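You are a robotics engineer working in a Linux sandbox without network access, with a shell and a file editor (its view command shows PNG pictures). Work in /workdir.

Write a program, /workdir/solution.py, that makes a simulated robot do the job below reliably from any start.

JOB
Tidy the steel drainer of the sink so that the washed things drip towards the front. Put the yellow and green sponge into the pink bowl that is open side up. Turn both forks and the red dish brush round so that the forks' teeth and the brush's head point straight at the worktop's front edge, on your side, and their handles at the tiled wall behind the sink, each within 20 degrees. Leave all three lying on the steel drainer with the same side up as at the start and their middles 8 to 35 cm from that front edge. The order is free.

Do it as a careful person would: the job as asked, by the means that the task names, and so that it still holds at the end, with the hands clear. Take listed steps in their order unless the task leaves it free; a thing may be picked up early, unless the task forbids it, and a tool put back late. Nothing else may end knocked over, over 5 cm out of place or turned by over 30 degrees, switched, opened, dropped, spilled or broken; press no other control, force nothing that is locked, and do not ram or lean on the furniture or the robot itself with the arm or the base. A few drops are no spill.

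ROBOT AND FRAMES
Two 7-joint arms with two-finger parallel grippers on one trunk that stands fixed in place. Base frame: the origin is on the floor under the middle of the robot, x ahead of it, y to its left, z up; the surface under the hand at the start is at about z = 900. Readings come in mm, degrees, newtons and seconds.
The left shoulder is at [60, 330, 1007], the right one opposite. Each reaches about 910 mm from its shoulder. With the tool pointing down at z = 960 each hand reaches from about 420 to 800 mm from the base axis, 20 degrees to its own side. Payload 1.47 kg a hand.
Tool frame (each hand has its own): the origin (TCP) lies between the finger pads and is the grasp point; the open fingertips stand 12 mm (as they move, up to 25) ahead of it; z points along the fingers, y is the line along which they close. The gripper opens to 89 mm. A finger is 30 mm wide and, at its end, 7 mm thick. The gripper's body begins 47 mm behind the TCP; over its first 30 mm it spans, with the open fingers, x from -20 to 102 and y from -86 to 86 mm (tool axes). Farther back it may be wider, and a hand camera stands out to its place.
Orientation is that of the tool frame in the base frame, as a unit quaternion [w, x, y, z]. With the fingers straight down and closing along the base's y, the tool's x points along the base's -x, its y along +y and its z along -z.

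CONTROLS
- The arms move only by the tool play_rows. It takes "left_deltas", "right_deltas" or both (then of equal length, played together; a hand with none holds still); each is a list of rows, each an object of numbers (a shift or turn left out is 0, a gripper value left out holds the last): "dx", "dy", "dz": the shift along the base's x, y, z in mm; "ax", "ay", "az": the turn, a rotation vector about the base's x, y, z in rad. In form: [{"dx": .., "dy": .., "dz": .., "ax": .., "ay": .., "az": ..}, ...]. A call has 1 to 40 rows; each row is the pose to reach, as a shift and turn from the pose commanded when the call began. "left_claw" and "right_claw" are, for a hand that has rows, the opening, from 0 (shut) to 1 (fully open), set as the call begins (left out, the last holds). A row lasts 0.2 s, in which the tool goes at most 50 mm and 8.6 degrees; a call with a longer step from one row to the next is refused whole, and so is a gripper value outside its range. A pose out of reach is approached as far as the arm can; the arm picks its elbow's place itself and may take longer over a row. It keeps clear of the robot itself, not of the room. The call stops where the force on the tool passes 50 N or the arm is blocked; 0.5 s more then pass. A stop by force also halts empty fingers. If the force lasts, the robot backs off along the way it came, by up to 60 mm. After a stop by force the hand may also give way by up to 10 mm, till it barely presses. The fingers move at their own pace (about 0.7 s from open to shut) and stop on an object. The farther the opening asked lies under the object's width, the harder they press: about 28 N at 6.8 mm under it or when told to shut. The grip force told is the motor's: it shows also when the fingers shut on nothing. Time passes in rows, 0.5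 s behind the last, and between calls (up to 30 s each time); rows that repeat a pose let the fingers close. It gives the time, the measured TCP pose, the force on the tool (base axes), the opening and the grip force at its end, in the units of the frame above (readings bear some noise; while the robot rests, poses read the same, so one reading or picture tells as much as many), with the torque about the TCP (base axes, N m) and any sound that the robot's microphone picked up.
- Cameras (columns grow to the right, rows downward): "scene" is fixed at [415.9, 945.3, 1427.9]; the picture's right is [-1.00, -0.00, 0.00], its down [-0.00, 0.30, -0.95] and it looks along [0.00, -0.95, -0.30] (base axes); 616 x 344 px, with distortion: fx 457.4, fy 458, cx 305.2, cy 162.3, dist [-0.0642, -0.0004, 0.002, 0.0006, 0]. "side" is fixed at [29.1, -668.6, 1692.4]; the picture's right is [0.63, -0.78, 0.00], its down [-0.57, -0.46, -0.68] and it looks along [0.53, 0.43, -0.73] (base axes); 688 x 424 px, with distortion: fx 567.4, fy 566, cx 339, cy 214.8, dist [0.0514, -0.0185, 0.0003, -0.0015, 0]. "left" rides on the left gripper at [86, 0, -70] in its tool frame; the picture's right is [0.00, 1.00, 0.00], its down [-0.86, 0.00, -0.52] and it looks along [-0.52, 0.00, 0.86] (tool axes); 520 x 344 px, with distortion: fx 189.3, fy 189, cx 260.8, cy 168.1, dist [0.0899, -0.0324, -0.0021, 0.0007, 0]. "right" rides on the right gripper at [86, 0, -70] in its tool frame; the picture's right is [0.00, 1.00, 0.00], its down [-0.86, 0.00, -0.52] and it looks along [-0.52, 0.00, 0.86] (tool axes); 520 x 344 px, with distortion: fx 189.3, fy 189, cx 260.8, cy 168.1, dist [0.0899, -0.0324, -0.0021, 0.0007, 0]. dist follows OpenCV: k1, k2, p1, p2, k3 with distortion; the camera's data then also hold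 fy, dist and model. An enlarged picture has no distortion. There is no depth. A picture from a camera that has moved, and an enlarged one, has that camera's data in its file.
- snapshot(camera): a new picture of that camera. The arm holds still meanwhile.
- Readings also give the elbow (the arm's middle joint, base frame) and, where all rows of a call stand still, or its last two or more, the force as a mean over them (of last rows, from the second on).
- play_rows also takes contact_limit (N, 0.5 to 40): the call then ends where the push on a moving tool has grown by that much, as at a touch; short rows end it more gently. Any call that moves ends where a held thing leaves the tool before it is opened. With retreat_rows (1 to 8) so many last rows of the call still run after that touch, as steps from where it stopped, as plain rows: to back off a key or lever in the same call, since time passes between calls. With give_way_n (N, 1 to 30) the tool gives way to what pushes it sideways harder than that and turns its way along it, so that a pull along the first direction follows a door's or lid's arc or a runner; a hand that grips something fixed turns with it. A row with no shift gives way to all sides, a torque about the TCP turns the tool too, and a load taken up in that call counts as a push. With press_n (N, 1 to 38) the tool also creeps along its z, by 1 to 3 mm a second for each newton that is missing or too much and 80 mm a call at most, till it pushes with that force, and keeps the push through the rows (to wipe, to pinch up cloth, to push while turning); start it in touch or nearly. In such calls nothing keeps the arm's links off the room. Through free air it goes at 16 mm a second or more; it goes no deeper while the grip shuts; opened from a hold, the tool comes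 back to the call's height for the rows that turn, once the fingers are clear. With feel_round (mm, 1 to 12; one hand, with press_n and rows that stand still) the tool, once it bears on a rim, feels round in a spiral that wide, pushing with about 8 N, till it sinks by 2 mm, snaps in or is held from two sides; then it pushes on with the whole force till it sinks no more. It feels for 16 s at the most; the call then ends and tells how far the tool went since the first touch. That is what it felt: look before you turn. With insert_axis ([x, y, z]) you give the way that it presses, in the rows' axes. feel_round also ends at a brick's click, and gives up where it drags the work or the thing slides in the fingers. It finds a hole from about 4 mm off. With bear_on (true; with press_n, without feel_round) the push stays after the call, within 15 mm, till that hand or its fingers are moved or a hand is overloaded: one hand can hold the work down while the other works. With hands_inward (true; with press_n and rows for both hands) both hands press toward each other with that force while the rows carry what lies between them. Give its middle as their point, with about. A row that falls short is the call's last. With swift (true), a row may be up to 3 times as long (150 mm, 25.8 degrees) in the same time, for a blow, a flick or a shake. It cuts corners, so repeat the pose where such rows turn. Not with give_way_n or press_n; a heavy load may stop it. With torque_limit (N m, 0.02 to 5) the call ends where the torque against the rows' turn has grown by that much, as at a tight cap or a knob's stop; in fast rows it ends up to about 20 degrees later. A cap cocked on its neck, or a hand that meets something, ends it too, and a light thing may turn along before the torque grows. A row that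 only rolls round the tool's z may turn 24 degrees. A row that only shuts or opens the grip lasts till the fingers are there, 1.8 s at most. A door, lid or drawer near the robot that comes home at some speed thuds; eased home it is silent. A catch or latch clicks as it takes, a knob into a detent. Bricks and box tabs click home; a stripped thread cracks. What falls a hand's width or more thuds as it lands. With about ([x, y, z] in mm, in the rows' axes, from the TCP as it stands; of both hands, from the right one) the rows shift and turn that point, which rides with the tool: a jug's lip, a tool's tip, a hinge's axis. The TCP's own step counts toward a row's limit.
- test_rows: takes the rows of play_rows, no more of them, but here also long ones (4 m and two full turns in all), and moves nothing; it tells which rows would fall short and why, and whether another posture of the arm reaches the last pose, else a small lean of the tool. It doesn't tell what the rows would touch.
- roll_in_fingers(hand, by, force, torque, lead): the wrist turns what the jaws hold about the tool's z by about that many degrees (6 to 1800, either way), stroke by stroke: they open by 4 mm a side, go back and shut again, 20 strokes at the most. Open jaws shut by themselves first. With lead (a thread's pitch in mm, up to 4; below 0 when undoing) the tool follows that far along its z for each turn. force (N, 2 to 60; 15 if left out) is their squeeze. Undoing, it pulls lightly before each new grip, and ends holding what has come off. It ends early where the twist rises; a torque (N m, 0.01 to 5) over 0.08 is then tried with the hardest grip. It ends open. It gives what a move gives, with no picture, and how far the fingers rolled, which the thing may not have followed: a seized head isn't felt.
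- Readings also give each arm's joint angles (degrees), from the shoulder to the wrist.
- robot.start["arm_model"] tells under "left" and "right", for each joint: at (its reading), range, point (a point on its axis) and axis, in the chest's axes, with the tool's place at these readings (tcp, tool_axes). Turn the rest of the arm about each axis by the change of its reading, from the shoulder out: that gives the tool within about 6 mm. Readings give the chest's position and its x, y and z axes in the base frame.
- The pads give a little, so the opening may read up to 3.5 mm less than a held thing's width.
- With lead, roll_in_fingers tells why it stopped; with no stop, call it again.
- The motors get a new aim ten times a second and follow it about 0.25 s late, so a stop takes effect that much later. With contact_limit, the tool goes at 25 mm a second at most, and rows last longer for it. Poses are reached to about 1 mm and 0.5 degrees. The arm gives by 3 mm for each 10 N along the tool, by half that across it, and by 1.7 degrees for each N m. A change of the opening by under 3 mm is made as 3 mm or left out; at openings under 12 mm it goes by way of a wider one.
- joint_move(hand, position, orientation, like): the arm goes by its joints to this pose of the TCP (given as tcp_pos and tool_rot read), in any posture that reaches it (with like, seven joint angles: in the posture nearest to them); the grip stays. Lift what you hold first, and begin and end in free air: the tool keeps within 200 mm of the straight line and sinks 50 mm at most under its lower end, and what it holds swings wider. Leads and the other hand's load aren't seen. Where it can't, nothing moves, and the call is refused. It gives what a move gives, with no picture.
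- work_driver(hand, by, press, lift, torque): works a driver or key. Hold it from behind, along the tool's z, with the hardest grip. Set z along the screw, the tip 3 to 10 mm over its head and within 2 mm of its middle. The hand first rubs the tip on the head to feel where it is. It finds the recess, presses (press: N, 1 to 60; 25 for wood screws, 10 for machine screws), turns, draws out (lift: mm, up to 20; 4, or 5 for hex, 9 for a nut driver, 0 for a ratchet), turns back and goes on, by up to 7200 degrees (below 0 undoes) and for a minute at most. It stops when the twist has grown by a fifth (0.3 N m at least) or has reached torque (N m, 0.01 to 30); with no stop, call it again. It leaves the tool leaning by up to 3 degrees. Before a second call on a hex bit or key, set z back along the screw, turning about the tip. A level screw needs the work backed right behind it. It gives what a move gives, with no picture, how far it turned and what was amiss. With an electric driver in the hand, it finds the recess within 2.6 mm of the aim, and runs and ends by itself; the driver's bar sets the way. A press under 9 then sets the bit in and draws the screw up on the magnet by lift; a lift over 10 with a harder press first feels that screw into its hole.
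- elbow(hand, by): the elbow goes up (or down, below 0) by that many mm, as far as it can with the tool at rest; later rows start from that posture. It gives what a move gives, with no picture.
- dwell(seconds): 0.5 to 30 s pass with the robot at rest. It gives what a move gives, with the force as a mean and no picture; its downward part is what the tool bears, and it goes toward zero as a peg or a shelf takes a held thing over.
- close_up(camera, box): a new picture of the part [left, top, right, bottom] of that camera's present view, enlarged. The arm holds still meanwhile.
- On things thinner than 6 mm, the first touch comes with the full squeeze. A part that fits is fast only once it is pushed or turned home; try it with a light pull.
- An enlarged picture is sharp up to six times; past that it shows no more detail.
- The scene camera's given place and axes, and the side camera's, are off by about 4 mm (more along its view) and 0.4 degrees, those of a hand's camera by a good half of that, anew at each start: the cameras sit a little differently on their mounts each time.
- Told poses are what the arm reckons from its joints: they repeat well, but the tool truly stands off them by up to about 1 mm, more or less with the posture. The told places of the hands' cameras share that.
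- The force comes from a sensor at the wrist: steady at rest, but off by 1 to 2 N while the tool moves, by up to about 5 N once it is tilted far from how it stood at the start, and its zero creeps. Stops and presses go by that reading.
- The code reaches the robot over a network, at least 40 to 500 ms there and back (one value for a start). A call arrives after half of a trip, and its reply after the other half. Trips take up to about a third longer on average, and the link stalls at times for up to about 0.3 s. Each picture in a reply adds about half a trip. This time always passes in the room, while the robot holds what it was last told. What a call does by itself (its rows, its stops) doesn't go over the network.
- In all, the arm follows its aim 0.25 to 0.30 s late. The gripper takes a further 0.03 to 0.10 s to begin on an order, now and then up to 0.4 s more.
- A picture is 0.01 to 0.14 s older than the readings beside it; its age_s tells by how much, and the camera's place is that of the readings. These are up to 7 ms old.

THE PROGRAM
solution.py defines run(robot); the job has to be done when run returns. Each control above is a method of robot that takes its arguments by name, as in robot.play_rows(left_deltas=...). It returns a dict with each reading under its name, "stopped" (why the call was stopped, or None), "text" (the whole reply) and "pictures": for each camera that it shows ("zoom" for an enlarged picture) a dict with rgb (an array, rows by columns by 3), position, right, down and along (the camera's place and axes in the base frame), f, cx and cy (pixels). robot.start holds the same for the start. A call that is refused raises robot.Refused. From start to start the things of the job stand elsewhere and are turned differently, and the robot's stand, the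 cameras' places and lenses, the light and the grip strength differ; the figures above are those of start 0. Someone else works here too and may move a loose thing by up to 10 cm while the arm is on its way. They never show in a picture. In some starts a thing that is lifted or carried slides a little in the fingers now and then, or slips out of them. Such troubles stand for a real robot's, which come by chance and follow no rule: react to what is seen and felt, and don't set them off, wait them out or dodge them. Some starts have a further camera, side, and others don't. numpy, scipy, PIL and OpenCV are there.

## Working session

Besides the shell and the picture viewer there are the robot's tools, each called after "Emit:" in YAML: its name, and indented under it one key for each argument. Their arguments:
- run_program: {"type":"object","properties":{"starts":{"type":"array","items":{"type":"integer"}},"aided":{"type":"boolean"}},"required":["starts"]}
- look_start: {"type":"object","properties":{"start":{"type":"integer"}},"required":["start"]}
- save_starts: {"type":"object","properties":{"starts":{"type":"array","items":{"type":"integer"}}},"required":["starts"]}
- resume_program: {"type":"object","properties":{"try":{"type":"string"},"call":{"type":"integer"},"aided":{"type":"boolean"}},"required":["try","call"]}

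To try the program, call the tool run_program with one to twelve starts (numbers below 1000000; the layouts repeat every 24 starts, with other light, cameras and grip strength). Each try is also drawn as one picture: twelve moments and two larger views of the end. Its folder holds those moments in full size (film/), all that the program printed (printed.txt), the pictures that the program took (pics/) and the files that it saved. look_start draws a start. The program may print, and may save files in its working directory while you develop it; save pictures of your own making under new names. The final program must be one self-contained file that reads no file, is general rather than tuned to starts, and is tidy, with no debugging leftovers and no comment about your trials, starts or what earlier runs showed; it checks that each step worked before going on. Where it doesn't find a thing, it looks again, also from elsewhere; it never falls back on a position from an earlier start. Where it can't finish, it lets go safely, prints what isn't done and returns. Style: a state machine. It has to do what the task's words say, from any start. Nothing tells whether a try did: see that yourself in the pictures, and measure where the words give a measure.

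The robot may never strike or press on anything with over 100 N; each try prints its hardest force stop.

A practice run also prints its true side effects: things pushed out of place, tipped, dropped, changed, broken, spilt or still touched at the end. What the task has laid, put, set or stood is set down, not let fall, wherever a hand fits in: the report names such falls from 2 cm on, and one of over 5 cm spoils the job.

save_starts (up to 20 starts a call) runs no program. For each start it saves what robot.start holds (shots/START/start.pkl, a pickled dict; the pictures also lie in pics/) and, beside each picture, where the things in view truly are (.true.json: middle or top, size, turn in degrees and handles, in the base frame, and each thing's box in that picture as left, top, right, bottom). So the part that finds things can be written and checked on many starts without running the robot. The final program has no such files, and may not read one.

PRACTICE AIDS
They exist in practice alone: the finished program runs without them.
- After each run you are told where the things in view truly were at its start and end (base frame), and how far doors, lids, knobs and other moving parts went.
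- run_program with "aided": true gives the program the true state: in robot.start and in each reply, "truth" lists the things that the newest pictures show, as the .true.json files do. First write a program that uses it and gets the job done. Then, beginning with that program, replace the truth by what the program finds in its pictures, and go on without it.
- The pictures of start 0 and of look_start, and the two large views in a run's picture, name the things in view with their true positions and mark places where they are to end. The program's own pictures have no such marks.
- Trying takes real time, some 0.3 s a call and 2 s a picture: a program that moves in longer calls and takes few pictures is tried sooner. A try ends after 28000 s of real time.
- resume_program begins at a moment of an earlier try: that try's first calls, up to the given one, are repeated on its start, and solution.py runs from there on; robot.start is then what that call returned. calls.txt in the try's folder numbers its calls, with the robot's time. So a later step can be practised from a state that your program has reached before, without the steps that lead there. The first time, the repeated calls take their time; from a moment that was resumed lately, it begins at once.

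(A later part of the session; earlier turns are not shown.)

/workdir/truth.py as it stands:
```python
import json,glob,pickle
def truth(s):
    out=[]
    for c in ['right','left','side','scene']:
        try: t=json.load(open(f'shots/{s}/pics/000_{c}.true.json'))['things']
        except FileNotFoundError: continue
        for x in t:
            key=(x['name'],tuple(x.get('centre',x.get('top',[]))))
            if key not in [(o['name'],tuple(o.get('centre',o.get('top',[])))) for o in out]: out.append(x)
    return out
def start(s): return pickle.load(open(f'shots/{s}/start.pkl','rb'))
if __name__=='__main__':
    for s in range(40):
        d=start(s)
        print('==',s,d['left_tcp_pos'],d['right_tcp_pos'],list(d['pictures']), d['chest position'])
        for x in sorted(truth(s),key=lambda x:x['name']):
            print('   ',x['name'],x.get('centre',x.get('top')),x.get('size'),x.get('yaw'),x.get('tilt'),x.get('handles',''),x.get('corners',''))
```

View /workdir/view/a.png

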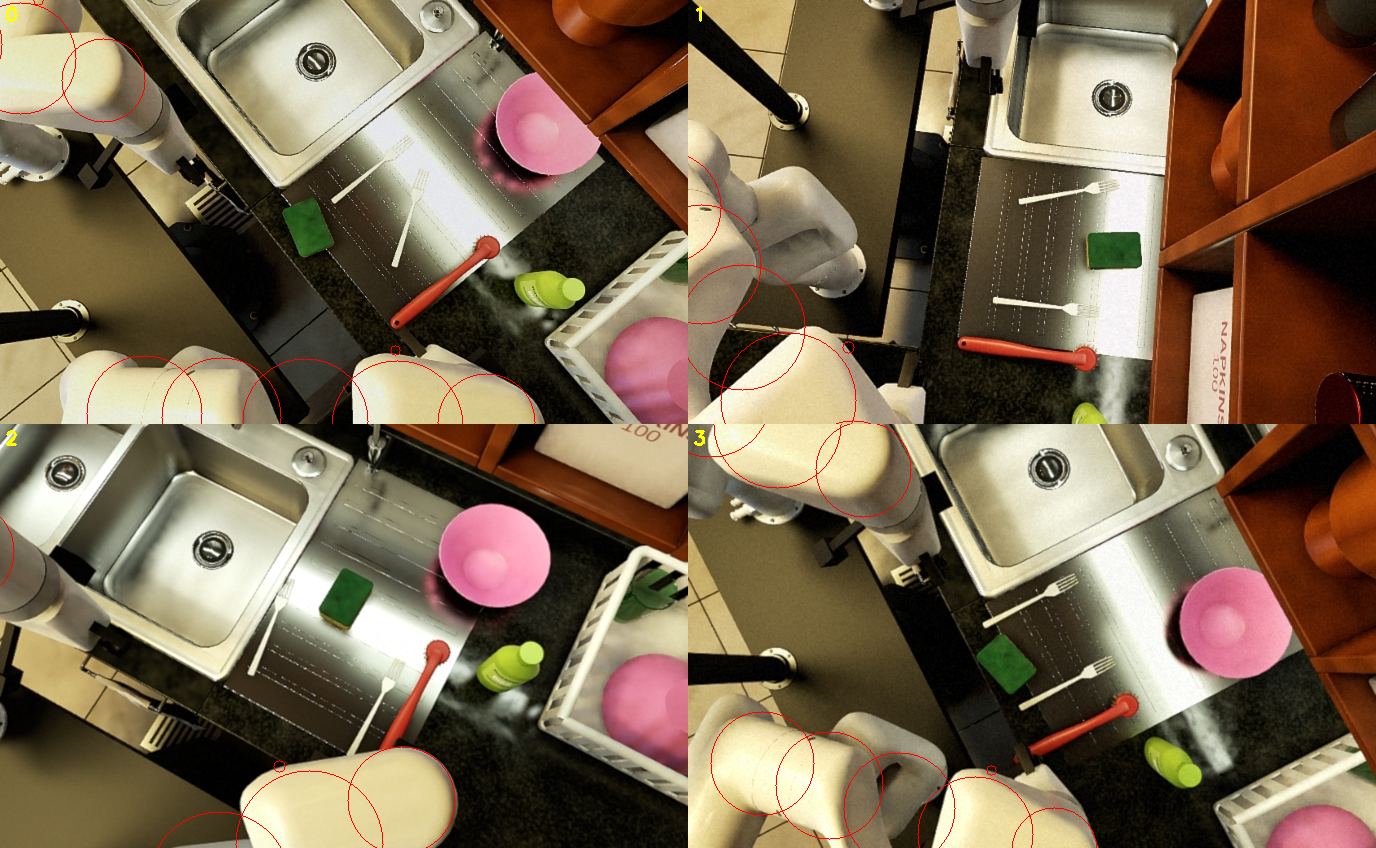

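```bash
mkdir -p /workdir/src; cd /workdir/src; cat > a_head.py <<'E'
"""Tidies the sink's drainer: the sponge into the open bowl, forks and brush head to the front.

The sink is found first, by matching its outline in the pictures. All else happens in the sink
frame: u runs from the worktop's front edge to the wall, v from the drainer's middle line to the
left, z up from the floor (mm, degrees). A pose of the hand is [u, v, z, yaw, lean]: yaw is where
its camera side points (not wrapped, since the wrist winds up), lean tips the fingers that way.
A thing's place is [u, v, yaw], with yaw pointing from its handle to its head.
"""
from dataclasses import dataclass, replace
from enum import Enum, auto
from itertools import product

import cv2
import numpy as np
from scipy.spatial.transform import Rotation

# ------------------------------------------------------------------ the furniture and the job

PLATE_Z = 902.0
PLATE_MIDDLE = np.array([215.0, 0.0])
WORK_AREA = ((-30.0, 580.0), (-400.0, 300.0))    # where loose things are looked for
FRONT_YAW = 180.0
GOAL_AREA = ((100.0, 330.0), (-145.0, 150.0))    # inside what the job allows, with a margin
GOAL_YAW_SLACK = 12.0

# Straight edges of the steelwork: (axis across the edge, place, from, to, brighter side).
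SINK_EDGES = [(0, 64, -165, 165, 1), (0, 65, 195, 850, 1), (0, 2, 200, 700, -1),
              (0, 102, 255, 525, -1), (0, 102, 645, 850, -1), (0, 469, 255, 525, 1),
              (0, 469, 645, 850, 1), (0, 577, 195, 850, -1), (1, -170, 70, 515, 1),
              (1, 173, 85, 555, 1), (1, 209, 145, 430, -1), (1, 567, 145, 430, 1),
              (1, 595, 145, 430, -1)]

FIXED_BOXES = np.array([
    [[620, -2000, 0], [900, 2000, 2500]],        # wall
    [[600, -2000, 0], [900, 2000, 968]],         # upstand
    [[285, -2000, 1465], [900, 2000, 2500]],     # wall cupboards
    [[250, -900, 0], [620, -325, 1050]],         # dish rack
    [[65, 173, 0], [577, 1100, 906]],            # sink rim
], float)
TAP_LINES = [[(586, 144, 905, 17), (586, 144, 1000, 15), (580, 148, 1170, 14), (545, 178, 1212, 14),
              (470, 238, 1218, 14), (425, 272, 1190, 14), (397, 295, 1145, 14)],
             [(586, 144, 985, 10), (538, 85, 985, 10)]]

BOWL_RADIUS, BOWL_FOOT_RADIUS, BOWL_RIM_Z = 92.0, 34.0, 980.0

# ------------------------------------------------------------------ the robot

UPPER_ARM, FOREARM, FOREARM_KINK = 297.7, 351.2, np.radians(12.7)
WRIST_OFFSET, HAND_LENGTH = 76.0, 247.0
FULL_OPENING = 88.8
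TRAVEL_Z = 1140.0                                # fingertips pass over every loose thing
UP = np.array([0.0, 0.0, 1.0])


def fingertip(opening):
    """How far the fingertips stand ahead of the TCP at this opening."""
    return float(np.interp(opening, [0, 18, 40, 53, 71, 89], [24.3, 25.0, 24.0, 22.2, 18.2, 12.0]))


# ------------------------------------------------------------------ geometry

def wrap(degrees):
    return (degrees + 180.0) % 360.0 - 180.0


def unit(vectors):
    return vectors / np.maximum(np.linalg.norm(vectors, axis=-1, keepdims=True), 1e-9)


def heading(degrees):
    return np.stack([np.cos(np.radians(degrees)), np.sin(np.radians(degrees))], -1)


def bearing(vectors):
    return np.degrees(np.arctan2(vectors[..., 1], vectors[..., 0]))


def within(point, area):
    return all(low <= value <= high for value, (low, high) in zip(point, area))


def placed(points, places):
    """Points (M, 3 or more) of a thing's own frame, for each of its places (..., 3)."""
    places = np.asarray(places, float)[..., None, :]
    cos, sin = np.moveaxis(heading(places[..., 2]), -1, 0)
    out = np.array(np.broadcast_to(points, places.shape[:-2] + points.shape), float)
    out[..., 0] = places[..., 0] + cos * points[:, 0] - sin * points[:, 1]
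    out[..., 1] = places[..., 1] + sin * points[:, 0] + cos * points[:, 1]
    return out


def tool_axes(poses):
    """Rotation matrices (..., 3, 3) of hand poses."""
    poses = np.asarray(poses, float)
    ahead = np.concatenate([heading(poses[..., 3]), np.zeros(poses.shape[:-1] + (1,))], -1)
    lean = np.radians(poses[..., 4:5])
    x = np.cos(lean) * ahead + np.sin(lean) * UP
    z = np.sin(lean) * ahead - np.cos(lean) * UP
    return np.stack([x, np.cross(z, x), z], -1)


def raised(pose, height):
    return np.asarray(pose, float) + [0, 0, height, 0, 0]


def steps_along(path, millimetres, degrees):
    """The poses that cut a path into steps no longer than given, without its first pose."""
    out = []
    for begin, end in zip(path[:-1], path[1:]):
        change = np.asarray(end, float) - begin
        count = int(np.ceil(max(np.linalg.norm(change[:3]) / millimetres,
                                np.linalg.norm(change[3:]) / degrees) - 1e-6))
        out += [begin + change * (i + 1) / count for i in range(count)]
    return np.array(out or [path[-1]], float)


def beads(line, spacing):
    """Spheres (x, y, z, radius) strung along a line of such spheres."""
    line = np.array(line, float)
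    run = np.r_[0, np.cumsum(np.linalg.norm(np.diff(line[:, :3], axis=0), axis=1))]
    at = np.linspace(0, run[-1], int(np.ceil(run[-1] / spacing)) + 1)
    return np.stack([np.interp(at, run, column) for column in line.T], -1)


class Frame:
    """A frame that stands upright at [x, y, yaw] in the base frame."""

    def __init__(self, place=(0.0, 0.0, 0.0)):
        self.place = np.array(place, float)
        self.origin = np.r_[self.place[:2], 0.0]
        self.axes = Rotation.from_euler("z", self.place[2], degrees=True).as_matrix()

    def inward(self, points):
        return (np.asarray(points, float) - self.origin) @ self.axes

    def outward(self, points):
        return np.asarray(points, float) @ self.axes.T + self.origin


E
cat > b_shapes.py <<'E'
# ------------------------------------------------------------------ the shapes of the things

@dataclass(frozen=True)
class Shape:
    """Outline rows are (x, y, z, outward x, outward y, room inside, room outside); body is spheres."""
    name: str
    colour: str
    outline: np.ndarray
    body: np.ndarray = None


def long_outline(profile, stations):
    """Both sides and both ends of a thing with rows of (along, half width, z) as its profile."""
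    along, half, z = np.array(profile, float).T
    rows = []
    for at in stations:
        width = np.interp(at, along, half)
        slope = (np.interp(at + 1, along, half) - np.interp(at - 1, along, half)) / 2
        rows += [(at, side * width, np.interp(at, along, z), *unit(np.array([-slope, side])), width, 99)
                 for side in (-1, 1)]
    for end, way in ((0, -1), (-1, 1)):
        rows += [(along[end], share * half[end], z[end], way, 0, 99, 99) for share in (-0.4, 0, 0.4)]
    return np.array(rows)


def fork_shape():
    top = 905.0
    solid = long_outline([(-96, 5.7, top), (32, 2.7, top), (46, 11.3, top), (59, 11.3, top)],
                         [*np.linspace(-91, 27, 13), 36, 41, 48, 55])[:-3]
    tines = []
    for side in (-1, 1):
        tines += [(at, side * 10.8, top + 1, 0, side, 1.3, 99) for at in (66, 78, 90)]
        tines += [(96, side * across, top + 3, 1, 0, 99, 99) for across in (3.1, 9.3)]
        tines += [(72, side * across, top + 1, 0, -side, 1.3, 1.9) for across in (1.9, 8.2)]
    slots = [(59, across, top, 1, 0, 99, 99) for across in (-6.3, 0, 6.3)]
    body = np.vstack([beads([(-91, 0, 904, 6), (36, 0, 904, 5)], 11)]
                     + [beads([(48, across, 904, 6), (91, across, 905, 6)], 11) for across in (-6, 6)])
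    return Shape("fork", "steel", np.vstack([solid, tines, slots]), body)


def brush_shape():
    profile = [(-124, 6, 911), (-116, 11, 911), (-60, 12, 917), (-20, 10.5, 925), (20, 9, 933),
               (60, 9, 938), (81, 9.5, 936), (86, 15, 933), (92, 19, 933), (99, 20, 933),
               (106, 19, 934), (113, 14.5, 934), (118, 7, 935)]
    outline = long_outline(profile, [*np.linspace(-114, 70, 13), 88, 95, 103, 111])
    spine = [(at, 0, z, width + 1) for at, width, z in profile[1:7]]
    return Shape("brush", "red", outline, np.vstack([beads(spine, 15), [(99, 0, 922, 26)]]))


def sponge_shape(name, colour, half_width, top):
    outline = long_outline([(-45, half_width, top - 3), (45, half_width, top - 3)], np.linspace(-34, 34, 5))
    body = [(along, across * (half_width - 13), z, 16)
            for along, across, z in product((-32, 0, 32), (-1, 1), {917, top - 15})]
    return Shape(name, colour, outline, np.array(body, float))


def bowl_shape():
    ways = heading(np.arange(0, 360, 10))
    return Shape("bowl", "pink", np.array([(*(BOWL_RADIUS * way), BOWL_RIM_Z, *way, 99, 99) for way in ways]))


def sink_shape():
    rows = []
    for axis, place, begin, end, brighter in SINK_EDGES:
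        for at in np.arange(begin, end, 15):
            rows.append((place, at, PLATE_Z + 1, -brighter, 0, 99, 99) if axis == 0
                        else (at, place, PLATE_Z + 1, 0, -brighter, 99, 99))
    return Shape("sink", "steel", np.array(rows, float))


FORK, BRUSH, BOWL, SINK = fork_shape(), brush_shape(), bowl_shape(), sink_shape()
SPONGE = sponge_shape("sponge", "green", 30, 932)
SPONGE_FLIPPED = sponge_shape("sponge", "yellow", 30, 932)
BOTTLE = Shape("bottle", "lime",
               np.array([(*(radius * way), z) for way in heading(np.arange(0, 360, 45))
                         for radius, z in ((22, 906), (22, 960), (22, 1020), (11, 1096))]),
               beads([(0, 0, 920, 38), (0, 0, 1025, 38), (0, 0, 1082, 23)], 25))


@dataclass(frozen=True)
class Thing:
    shape: Shape
    place: np.ndarray
    score: float

    @property
    def name(self):
        return self.shape.name

    def spheres(self):
        return placed(self.shape.body, self.place)


E
cat > c_vision.py <<'E'
# ------------------------------------------------------------------ seeing

# colour: (hue window, saturation window, least brightness)
COLOURS = {"red": ((-6, 21), (0.52, 2), 0.24), "pink": ((-55, 10), (0.10, 0.68), 0.33),
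           "green": ((88, 160), (0.35, 2), 0.09), "yellow": ((33, 58), (0.55, 2), 0.3),
           "lime": ((60, 90), (0.48, 2), 0.2)}
LEAST_SCORE = {"sink": 0.2, "fork": 0.4, "brush": 0.45, "sponge": 0.45, "bowl": 0.4, "bottle": 0.5}


def finger_blocks(opening):
    """Convex pieces of the gripper that stand in its camera's view, as corners in the tool frame."""
    inner, tip = opening / 2 - 1.5, fingertip(opening)
    blocks = [list(product((-26, 26), (-48, 48), (-44, -100)))]
    for side in (-1, 1):
        def section(begin, end, z):
            return list(product((-18, 18), (side * (inner + begin), side * (inner + end)), (z,)))
        blocks.append(section(0, 11, tip + 2) + section(0, 17, tip - 36))
        blocks.append(section(0, 22, tip - 33) + section(0, 48, tip - 62) + section(-12, 40, tip - 85))
    return [np.array(block, float) for block in blocks]


class View:
    """A picture with its camera placed in a frame; what the gripper hides reads as NaN."""

    def __init__(self, picture, frame, opening=None, tcp=None, axes=None):
        self.picture = picture
        self.rgb = np.asarray(picture["rgb"], np.float32) / 255
        self.hidden = np.zeros(self.rgb.shape[:2], np.uint8)
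        self.maps = {}
        self.set_frame(Frame())
        if opening is not None:
            for block in finger_blocks(opening):
                corners = np.stack(self.project(tcp + block @ axes.T, clip=False), -1)
                cv2.fillConvexPoly(self.hidden, cv2.convexHull(np.round(corners).astype(np.int32)), 1)
        self.set_frame(frame)

    def set_frame(self, frame):
        self.origin = frame.inward(self.picture["position"])
        self.axes = np.array([self.picture[key] for key in ("right", "down", "along")], float) @ frame.axes

    def project(self, points, clip=True):
        local = ((points - self.origin) @ self.axes.T).astype(np.float32)
        depth = np.maximum(local[..., 2], 1)
        x, y = local[..., 0] / depth, local[..., 1] / depth
        behind = x * x + y * y > 3.2
        r2 = np.minimum(x * x + y * y, 3.2)
        lens = self.picture.get("dist")
        k1, k2, p1, p2, k3 = map(float, np.zeros(5) if lens is None else lens)
        gain = 1 + r2 * (k1 + r2 * (k2 + r2 * k3))
        column = self.picture["f"] * (x * gain + 2 * p1 * x * y + p2 * (r2 + 2 * x * x)) + self.picture["cx"]
        row = (self.picture.get("fy") or self.picture["f"]) * (
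            y * gain + p1 * (r2 + 2 * y * y) + 2 * p2 * x * y) + self.picture["cy"]
        if clip:
            column = np.where(behind | (local[..., 2] < 1), -99, column)
        return column.astype(np.float32), row.astype(np.float32)

    def evidence(self, colour):
        """How much each pixel has this colour (0 to 1); for steel, its log brightness."""
        if colour not in self.maps:
            if colour == "steel":
                image = np.log(self.rgb.min(2) + 0.08)
            else:
                hue, saturation, value = cv2.split(cv2.cvtColor(cv2.GaussianBlur(self.rgb, (0, 0), 0.7),
                                                                cv2.COLOR_RGB2HSV))
                hues, saturations, darkest = COLOURS[colour]
                image = np.clip(((hues[1] - hues[0]) / 2 - np.abs(wrap(hue - sum(hues) / 2))) / 6 + 0.5, 0, 1)
                image *= np.clip(np.minimum(saturation - saturations[0], saturations[1] - saturation) / 0.1 + 0.5, 0, 1)
                image *= np.clip((value - darkest) / (0.5 * darkest) + 0.5, 0, 1)
            self.maps[colour] = np.where(self.hidden, np.nan, image).astype(np.float32)
        return self.maps[colour]

    def sample(self, colour, points):
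        """The evidence at points (rows, columns, 3)."""
        return cv2.remap(self.evidence(colour), *self.project(points), cv2.INTER_LINEAR, borderValue=np.nan)


def known_mean(values, axis, least=1):
    """The mean of what is not NaN, counting at least so many values."""
    return np.nansum(values, axis) / np.maximum(np.isfinite(values).sum(axis), least)


def match(views, shape, places, margin, lift=0.0):
    """For each place, how well the pictures show the shape's outline there: 1 at best."""
    edge, outward = shape.outline[:, :3] + lift * UP, np.pad(shape.outline[:, 3:5], ((0, 0), (0, 1)))
    inner = placed(edge - outward * np.minimum(margin, shape.outline[:, 5:6]), places)
    outer = placed(edge + outward * np.minimum(margin, shape.outline[:, 6:7]), places)
    contrast = np.array([view.sample(shape.colour, inner) - view.sample(shape.colour, outer) for view in views])
    if shape.colour == "steel":
        contrast = np.tanh(contrast / 0.25)
    # Glare and things in the way spoil single views, so the best view of each edge counts extra.
    edges = (np.fmax.reduce(contrast, 0) + known_mean(contrast, 0)) / 2
    return known_mean(edges, 1, 0.7 * len(edge))


def fit(views, shape, place, steps, lift=0.0):
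    """Homes in on a shape from a rough place; steps are (along, across, turn, margin)."""
    place = np.array(place, float)
    for *step, margin in steps:
        offsets = np.array(list(product(*[np.arange(-3, 4) * size if size else [0.0] for size in step])))
        places = placed(offsets, place) + [0, 0, place[2]]
        scores = match(views, shape, places, margin, lift)
        place = np.average(places, 0, np.exp((scores - scores.max()) / 0.01))
    return Thing(shape, np.r_[place[:2], wrap(place[2])], float(match(views, shape, [place], margin, lift)[0]))


FIT_STEPS = {"fork": [(4, 2, 1.5, 4), (1.5, 0.7, 0.5, 2.5)],
             "brush": [(6, 4, 3, 8), (2, 1.2, 0.8, 4)],
             "sponge": [(5, 5, 5, 10), (1.5, 1.5, 1.5, 4)],
             "bowl": [(8, 8, 0, 16), (2, 2, 0, 7)],
             "sink": [(2, 2, 0.3, 4), (0.8, 0.8, 0.1, 3)]}


def refit(views, thing, lift=0.0):
    """The thing as the views show it near its known place, or None."""
    found = fit(views, thing.shape, thing.place, FIT_STEPS[thing.name], lift)
    return found if found.score >= LEAST_SCORE[thing.name] else None


class TopView:
    """A square grid on the worktop's plane, whose pictures can be turned about its middle."""

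    def __init__(self, middle, half_size, cell):
        self.middle, self.cell, self.half = np.array(middle, float), cell, int(half_size / cell)
        self.ticks = np.arange(-self.half, self.half + 1) * float(cell)

    def points(self, z):
        along, across = np.meshgrid(self.ticks, self.ticks)
        return np.stack([along + self.middle[0], across + self.middle[1], np.full_like(along, z)], -1)

    def turned(self, image, yaw, outside):
        """The image with its columns counting along that heading and its rows to the left of it."""
        turn = cv2.getRotationMatrix2D((self.half, self.half), float(yaw), 1.0)
        return cv2.warpAffine(image, turn, image.shape[::-1], borderValue=outside)

    def place(self, row, column, yaw):
        return np.r_[placed(np.array([[self.ticks[column], self.ticks[row]]]), [*self.middle, yaw])[0], yaw]


def find_sink(views):
    """The sink frame's place in the frame of the views, or None."""
    top = TopView((450, 0), 1300, 5)
    slopes = np.zeros((2, len(top.ticks), len(top.ticks)), np.float32)
    for view in views:
        image = cv2.GaussianBlur(view.sample("steel", top.points(PLATE_Z + 1)), (5, 5), 0.9)
        slope = np.array(np.gradient(image)[::-1])
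        slopes += np.nan_to_num(slope / (np.hypot(*slope) + 0.08))
    low, size = top.half - 100, 220
    guesses = []
    for yaw in np.arange(-80, 81, 1.0):
        dx, dy = (top.turned(slope, yaw, 0) for slope in slopes)
        cos, sin = heading(yaw)
        sums = [np.cumsum(cos * dx + sin * dy, 0), np.cumsum(cos * dy - sin * dx, 1)]
        total = 0
        for axis, place, begin, end, brighter in SINK_EDGES:
            for at, sign in ((end, brighter), (begin, -brighter)):
                column, row = (low - 20 + round(value / top.cell) for value in ((place, at), (at, place))[axis])
                total = total + sign * sums[axis][row:row + size - 20, column:column + size - 60]
        row, column = np.unravel_index(np.argmax(total), total.shape)
        guesses.append((total[row, column], yaw, row + low - 20, column + low - 20))
    _, yaw, row, column = max(guesses)
    return refit(views, Thing(SINK, top.place(row, column, yaw), 0.0))


def bright_bars(views, count):
    """Rough places of the clearest thin bright bars on the worktop."""
    top = TopView((240, -20), 390, 1.5)
    points = top.points(905)
    images = [view.sample("steel", points) for view in views]
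    best, best_yaw = np.full(points.shape[:2], -1, np.float32), np.zeros(points.shape[:2])
    for yaw in np.arange(0, 180, 3.0):
        ridges = []
        for image in images:
            turned = top.turned(image, yaw, np.nan)
            turned = (turned + np.roll(turned, 1, 0) + np.roll(turned, -1, 0)) / 3
            ridges.append(turned - np.maximum(np.roll(turned, 6, 0), np.roll(turned, -6, 0)))
        ridge = np.clip(np.nan_to_num(np.fmax.reduce(ridges)) / 0.35, -0.5, 1)
        bars = top.turned(cv2.blur(ridge, (81, 1)), -yaw, -1)
        best_yaw[bars > best] = yaw
        best = np.maximum(best, bars)
    places = []
    for _ in range(count):
        row, column = np.unravel_index(np.argmax(best), best.shape)
        places.append(np.r_[points[row, column, :2], best_yaw[row, column]])
        reach = heading(best_yaw[row, column]) * 45 / top.cell
        cv2.line(best, *(tuple(int(c) for c in (column, row) + way * reach) for way in (-1, 1)), -1, 11)
    return places


def find_forks(views):
    """All that looks like a fork, the best first."""
    offsets = np.array(list(product(np.arange(-30, 91, 5.0), (-2, 0, 2), (-2, 0, 2))))
    rough = []
    for bar, flip in product(bright_bars(views, 30), (0, 180)):
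        places = placed(offsets, bar + [0, 0, flip]) + [0, 0, bar[2] + flip]
        scores = match(views, FORK, places, 4)
        rough.append(Thing(FORK, places[np.argmax(scores)], scores.max()))
    rough.sort(key=lambda thing: -thing.score)
    fitted = [refit(views, thing) for thing in rough[:12]]
    forks = []
    for fork in sorted((f for f in fitted if f and within(f.place, WORK_AREA)), key=lambda f: -f.score):
        if not any(coincide(fork, other) for other in forks):
            forks.append(fork)
    return forks


def coincide(one, other):
    """Whether two things take up much of the same room."""
    gaps = np.linalg.norm(one.spheres()[:, None, :2] - other.spheres()[None, :, :2], axis=-1).min(1)
    return np.mean(gaps < 9) > 0.3


def area_grid(spacing, z):
    us, vs = np.meshgrid(*(np.arange(low, high, spacing) for low, high in WORK_AREA))
    return np.stack([us, vs, np.full_like(us, z)], -1)


def find_coloured(views, shape, yaws):
    """The best match of a coloured shape in the work area, or None."""
    steps = FIT_STEPS[shape.name]
    grid = area_grid(steps[0][3], np.median(shape.outline[:, 2]))
    seen = np.fmax.reduce([view.sample(shape.colour, grid) for view in views])
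    middles = grid[np.nan_to_num(seen) > 0.4][:, :2]
    if not len(middles):
        return None
    rough = []
    for yaw in yaws:
        places = np.pad(middles, ((0, 0), (0, 1)), constant_values=yaw)
        scores = match(views, shape, places, 1.3 * steps[0][3])
        rough.append(Thing(shape, places[np.argmax(scores)], scores.max()))
    rough.sort(key=lambda thing: -thing.score)
    fitted = [refit(views, thing) for thing in rough[:4]]
    return max(filter(None, fitted), key=lambda thing: thing.score, default=None)


def find_bottle(views):
    """The place where the soap bottle's body shows its colour in every view, or None."""
    middles = area_grid(6, 0).reshape(-1, 3)
    points = placed(BOTTLE.outline, middles)
    seen = np.concatenate([view.sample(BOTTLE.colour, points) for view in views], 1)
    scores = known_mean(seen, 1, len(BOTTLE.outline))
    if scores.max() < LEAST_SCORE["bottle"]:
        return None
    return Thing(BOTTLE, np.average(middles, 0, np.exp((scores - scores.max()) / 0.03)), float(scores.max()))


def sponge_in_bowl(views, bowl):
    """Whether the sponge shows through the bowl's opening."""
    ticks = np.arange(-80, 81, 4.0)
    disc = np.array([(a, b, BOWL_RIM_Z) for a, b in product(ticks, ticks) if np.hypot(a, b) < 80])
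    points = placed(disc, [bowl.place])
    shares = [known_mean(view.sample("green", points) + view.sample("yellow", points), 1, len(disc))[0]
              for view in views]
    return max(shares) > 0.08


E
cd ..; cat > t_sink.py <<'E'
import sys,time
from truth import *
exec(open('src/a_head.py').read()+open('src/b_shapes.py').read()+open('src/c_vision.py').read())
def quat(q): return Rotation.from_quat([*q[1:],q[0]]).as_matrix()
def views(d,cams,frame):
    return [View(p,frame,*((d[c+'_opening'],np.array(d[c+'_tcp_pos']),quat(d[c+'_tool_rot'])) if c in('left','right') else ())) for c,p in d['pictures'].items() if c in cams]
def trueframe(T):
    t=[x for x in T if x['name']=='steel drainer'][0];a=t['yaw']+90
    return np.r_[np.array(t['top'][:2])-215*heading(a),a]
if __name__=='__main__':
  np.set_printoptions(precision=1,suppress=True)
  for s in range(40):
    d=start(s);t0=time.time()
    out=[]
    for cams in (('left','right','scene'),('left','right','scene','side')):
        f=find_sink(views(d,cams,Frame()))
        out.append(None if f is None else (f.place-trueframe(truth(s)),round(f.score,2)))
    print(s,out,round(time.time()-t0,1))
E
python3 t_sink.py
```

```text
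0 [(array([-1.1, -1.9, -0.2]), 0.8), (array([-1.6,  0.3, -0.4]), 0.63)] 2.0
1 [(array([-4.9, -3.6,  0.3]), 0.71), (array([-4.6, -2.7,  0.3]), 0.65)] 2.0
2 [(array([-1.1, -2. , -0. ]), 0.78), (array([-0.4, -1.7, -0. ]), 0.75)] 2.0
3 [(array([-1.1,  3.7, -0.4]), 0.6), (array([-1.1,  4.1, -0.3]), 0.62)] 2.0
4 [(array([-0.7,  1.3, -0.1]), 0.52), (array([ 1.9,  1.9, -0.1]), 0.57)] 1.9
5 [(array([ 3.2, -0.8,  0.4]), 0.83), (array([-1.1,  1.3,  0. ]), 0.81)] 2.0
6 [(array([-2.7, 11.3, -0.2]), 0.6), (array([-1.8,  1.8, -0.1]), 0.52)] 2.0
7 [(array([-2.8,  1.9, -0.3]), 0.83), (array([-1.8,  1.9, -0.2]), 0.81)] 1.9
8 [(array([-1.4, -1.7,  0.1]), 0.86), (array([-1. , -1. ,  0.3]), 0.71)] 1.9
9 [(array([-1.9,  3.7, -0.4]), 0.78), (array([ 3.3,  1.5, -0.1]), 0.77)] 2.0
10 [(array([ 3.8, -2. ,  0.1]), 0.56), (array([ 5.1, -0.8,  0.3]), 0.55)] 1.9
11 [(array([-0. , -2.8,  0.5]), 0.68), (array([ 0.2, -3.2,  0.6]), 0.7)] 2.0
12 [(array([-4. ,  0.6, -0.3]), 0.6), (array([-1.9,  1.5, -0.2]), 0.67)] 2.0
13 [(array([3.1, 1.9, 0.3]), 0.6), (array([2.1, 1. , 0.2]), 0.61)] 2.1
14 [(array([ 0.6, -1.2,  0.4]), 0.68), (array([ 1.1, -1.1,  0.4]), 0.72)] 2.1
15 [(array([ 1.8, -1.5,  0.1]), 0.56), (array([ 2.5, -2.1,  0.1]), 0.56)] 2.0
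16 [(array([-1.6,  1.7, -0.5]), 0.73), (array([-3.7, -1. ,  0.3]), 0.62)] 2.0
17 [(array([-2.3,  0.5,  0.5]), 0.51), (array([-1. ,  0.1,  0.5]), 0.5)] 2.1
18 [(array([-1.1,  0.7, -0.1]), 0.62), (array([-0.9,  1. , -0.1]), 0.62)] 2.0
19 [(array([-0. , -0.7, -0. ]), 0.6), (array([-3.4,  1.8, -0.2]), 0.57)] 2.1
20 [(array([ 2.4, -2.6,  0.2]), 0.53), (array([ 4.5, -2.1,  0.4]), 0.55)] 2.2
21 [(array([1.2, 6.7, 0.1]), 0.55), (array([-0.3,  5.5,  0.1]), 0.7)] 2.1
22 [(array([ 2.1, -5.1,  0.5]), 0.76), (array([ 3.7, -4. ,  0.7]), 0.61)] 2.1
23 [(array([ 0.1,  1.6, -0.1]), 0.82), (array([1.2, 3.2, 0. ]), 0.74)] 2.2
24 [(array([-3.6,  2.3, -0. ]), 0.81), (array([-1. ,  1.9,  0. ]), 0.76)] 2.4
25 [(array([2.2, 0. , 0.1]), 0.77), (array([ 0.2, -2.5,  0.1]), 0.65)] 2.2
26 [(array([ 0.5,  2.9, -0.2]), 0.78), (array([ 1.4,  2.5, -0.1]), 0.73)] 2.3
27 [(array([0.1, 0.3, 0.1]), 0.7), (array([-1. , -3.9, -0.1]), 0.6)] 2.3
28 [(array([ 9. , -5.5,  0.5]), 0.68), (array([ 6.7, -2.7,  0.2]), 0.65)] 2.2
29 [(array([-1.2,  1.6, -0.2]), 0.61), (array([ 1.9,  2.4, -0.1]), 0.61)] 2.1
30 [(array([-4.5,  1.6, -0.4]), 0.72), (array([-5.3,  2. , -0.5]), 0.71)] 2.0
31 [(array([ 2.6, -0.5,  0.2]), 0.83), (array([4.1, 1.3, 0.1]), 0.72)] 2.0
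32 [(array([-5. , -0.8, -0.3]), 0.53), (array([-1.1, -4.2,  0.2]), 0.53)] 2.0
33 [(array([-0.5, -3.1,  0.3]), 0.82), (array([ 0.2, -3.6,  0.4]), 0.66)] 2.0
34 [(array([-3.4, -3. , -0.2]), 0.68), (array([-3. , -3. , -0.1]), 0.65)] 2.0
35 [(array([3.7, 0.1, 0.5]), 0.69), (array([ 4.6, -2.7,  0.6]), 0.7)] 1.9
36 [(array([-7.8,  1.2, -0.5]), 0.56), (array([ 0.4,  0.8, -0.2]), 0.65)] 1.9
37 [(array([-0.7,  2. , -0.1]), 0.79), (array([-0.5,  1.2, -0.1]), 0.78)] 1.9
38 [(array([-0.8, -2.6, -0.1]), 0.83), (array([-1.8, -1.3, -0.2]), 0.75)] 1.9
39 [(array([ 1.2, -7.4,  0.3]), 0.67), (array([ 2.2, -8.2,  0.4]), 0.68)] 2.0
```

```bash
cd /workdir && ls -la . src runs && cat src/a_head.py
```

```text
.:
total 88
drwxr-xr-x  8 agent agent 4096 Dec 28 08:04 .
drwxr-xr-x 22 root  root  4096 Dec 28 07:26 ..
-rw-r--r--  1 agent agent 1309 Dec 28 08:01 col.py
-rw-r--r--  1 agent agent 1164 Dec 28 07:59 edges.py
-rw-r--r--  1 agent agent 1633 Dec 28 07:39 geo.py
-rw-r--r--  1 agent agent  803 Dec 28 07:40 kin.py
-rw-r--r--  1 agent agent 1580 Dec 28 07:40 lib0.py
-rw-r--r--  1 agent agent 1340 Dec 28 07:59 meas.py
drwxr-xr-x  2 agent agent 4096 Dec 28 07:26 pics
drwxr-xr-x  5 agent agent 4096 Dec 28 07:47 runs
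-rw-r--r--  1 agent agent  950 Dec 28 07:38 sheet.py
drwxr-xr-x 42 agent agent 4096 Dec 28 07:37 shots
-rw-r--r--  1 agent agent 4544 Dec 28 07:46 solution.py
drwxr-xr-x  2 agent agent 4096 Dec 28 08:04 src
drwxr-xr-x  3 agent agent 4096 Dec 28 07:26 start0
-rw-r--r--  1 agent agent  930 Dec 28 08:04 t_sink.py
-rw-r--r--  1 agent agent  535 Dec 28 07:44 tile.py
-rw-r--r--  1 agent agent 1073 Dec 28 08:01 tri.py
-rw-r--r--  1 agent agent  864 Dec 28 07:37 truth.py
drwxr-xr-x  2 agent agent 4096 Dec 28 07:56 view
-rw-r--r--  1 agent agent 1322 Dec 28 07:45 vplane.py

runs:
total 20
drwxr-xr-x 5 agent agent 4096 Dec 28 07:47 .
drwxr-xr-x 8 agent agent 4096 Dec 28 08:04 ..
drwxr-xr-x 3 agent agent 4096 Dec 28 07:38 003_start21
drwxr-xr-x 4 agent agent 4096 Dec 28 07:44 004_start0
drwxr-xr-x 4 agent agent 4096 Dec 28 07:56 005_start0

src:
total 36
drwxr-xr-x 2 agent agent  4096 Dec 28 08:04 .
drwxr-xr-x 8 agent agent  4096 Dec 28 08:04 ..
-rw-r--r-- 1 agent agent  5661 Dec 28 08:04 a_head.py
-rw-r--r-- 1 agent agent  3948 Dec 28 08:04 b_shapes.py
-rw-r--r-- 1 agent agent 12742 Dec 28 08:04 c_vision.py
"""Tidies the sink's drainer: the sponge into the open bowl, forks and brush head to the front.

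The sink is found first, by matching its outline in the pictures. All else happens in the sink
frame: u runs from the worktop's front edge to the wall, v from the drainer's middle line to the
left, z up from the floor (mm, degrees). A pose of the hand is [u, v, z, yaw, lean]: yaw is where
its camera side points (not wrapped, since the wrist winds up), lean tips the fingers that way.
A thing's place is [u, v, yaw], with yaw pointing from its handle to its head.
"""
from dataclasses import dataclass, replace
from enum import Enum, auto
from itertools import product

import cv2
import numpy as np
from scipy.spatial.transform import Rotation

# ------------------------------------------------------------------ the furniture and the job

PLATE_Z = 902.0
PLATE_MIDDLE = np.array([215.0, 0.0])
WORK_AREA = ((-30.0, 580.0), (-400.0, 300.0))    # where loose things are looked for
FRONT_YAW = 180.0
GOAL_AREA = ((100.0, 330.0), (-145.0, 150.0))    # inside what the job allows, with a margin
GOAL_YAW_SLACK = 12.0

# Straight edges of the steelwork: (axis across the edge, place, from, to, brighter side).
SINK_EDGES = [(0, 64, -165, 165, 1), (0, 65, 195, 850, 1), (0, 2, 200, 700, -1),
              (0, 102, 255, 525, -1), (0, 102, 645, 850, -1), (0, 469, 255, 525, 1),
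              (0, 469, 645, 850, 1), (0, 577, 195, 850, -1), (1, -170, 70, 515, 1),
              (1, 173, 85, 555, 1), (1, 209, 145, 430, -1), (1, 567, 145, 430, 1),
              (1, 595, 145, 430, -1)]

FIXED_BOXES = np.array([
    [[620, -2000, 0], [900, 2000, 2500]],        # wall
    [[600, -2000, 0], [900, 2000, 968]],         # upstand
    [[285, -2000, 1465], [900, 2000, 2500]],     # wall cupboards
    [[250, -900, 0], [620, -325, 1050]],         # dish rack
    [[65, 173, 0], [577, 1100, 906]],            # sink rim
], float)
TAP_LINES = [[(586, 144, 905, 17), (586, 144, 1000, 15), (580, 148, 1170, 14), (545, 178, 1212, 14),
              (470, 238, 1218, 14), (425, 272, 1190, 14), (397, 295, 1145, 14)],
             [(586, 144, 985, 10), (538, 85, 985, 10)]]

BOWL_RADIUS, BOWL_FOOT_RADIUS, BOWL_RIM_Z = 92.0, 34.0, 980.0

# ------------------------------------------------------------------ the robot

UPPER_ARM, FOREARM, FOREARM_KINK = 297.7, 351.2, np.radians(12.7)
WRIST_OFFSET, HAND_LENGTH = 76.0, 247.0
FULL_OPENING = 88.8
TRAVEL_Z = 1140.0                                # fingertips pass over every loose thing
UP = np.array([0.0, 0.0, 1.0])


def fingertip(opening):
    """How far the fingertips stand ahead of the TCP at this opening."""
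    return float(np.interp(opening, [0, 18, 40, 53, 71, 89], [24.3, 25.0, 24.0, 22.2, 18.2, 12.0]))


# ------------------------------------------------------------------ geometry

def wrap(degrees):
    return (degrees + 180.0) % 360.0 - 180.0


def unit(vectors):
    return vectors / np.maximum(np.linalg.norm(vectors, axis=-1, keepdims=True), 1e-9)


def heading(degrees):
    return np.stack([np.cos(np.radians(degrees)), np.sin(np.radians(degrees))], -1)


def bearing(vectors):
    return np.degrees(np.arctan2(vectors[..., 1], vectors[..., 0]))


def within(point, area):
    return all(low <= value <= high for value, (low, high) in zip(point, area))


def placed(points, places):
    """Points (M, 3 or more) of a thing's own frame, for each of its places (..., 3)."""
    places = np.asarray(places, float)[..., None, :]
    cos, sin = np.moveaxis(heading(places[..., 2]), -1, 0)
    out = np.array(np.broadcast_to(points, places.shape[:-2] + points.shape), float)
    out[..., 0] = places[..., 0] + cos * points[:, 0] - sin * points[:, 1]
    out[..., 1] = places[..., 1] + sin * points[:, 0] + cos * points[:, 1]
    return out


def tool_axes(poses):
    """Rotation matrices (..., 3, 3) of hand poses."""
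    poses = np.asarray(poses, float)
    ahead = np.concatenate([heading(poses[..., 3]), np.zeros(poses.shape[:-1] + (1,))], -1)
    lean = np.radians(poses[..., 4:5])
    x = np.cos(lean) * ahead + np.sin(lean) * UP
    z = np.sin(lean) * ahead - np.cos(lean) * UP
    return np.stack([x, np.cross(z, x), z], -1)


def raised(pose, height):
    return np.asarray(pose, float) + [0, 0, height, 0, 0]


def steps_along(path, millimetres, degrees):
    """The poses that cut a path into steps no longer than given, without its first pose."""
    out = []
    for begin, end in zip(path[:-1], path[1:]):
        change = np.asarray(end, float) - begin
        count = int(np.ceil(max(np.linalg.norm(change[:3]) / millimetres,
                                np.linalg.norm(change[3:]) / degrees) - 1e-6))
        out += [begin + change * (i + 1) / count for i in range(count)]
    return np.array(out or [path[-1]], float)


def beads(line, spacing):
    """Spheres (x, y, z, radius) strung along a line of such spheres."""
    line = np.array(line, float)
    run = np.r_[0, np.cumsum(np.linalg.norm(np.diff(line[:, :3], axis=0), axis=1))]
    at = np.linspace(0, run[-1], int(np.ceil(run[-1] / spacing)) + 1)
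    return np.stack([np.interp(at, run, column) for column in line.T], -1)


class Frame:
    """A frame that stands upright at [x, y, yaw] in the base frame."""

    def __init__(self, place=(0.0, 0.0, 0.0)):
        self.place = np.array(place, float)
        self.origin = np.r_[self.place[:2], 0.0]
        self.axes = Rotation.from_euler("z", self.place[2], degrees=True).as_matrix()

    def inward(self, points):
        return (np.asarray(points, float) - self.origin) @ self.axes

    def outward(self, points):
        return np.asarray(points, float) @ self.axes.T + self.origin
```

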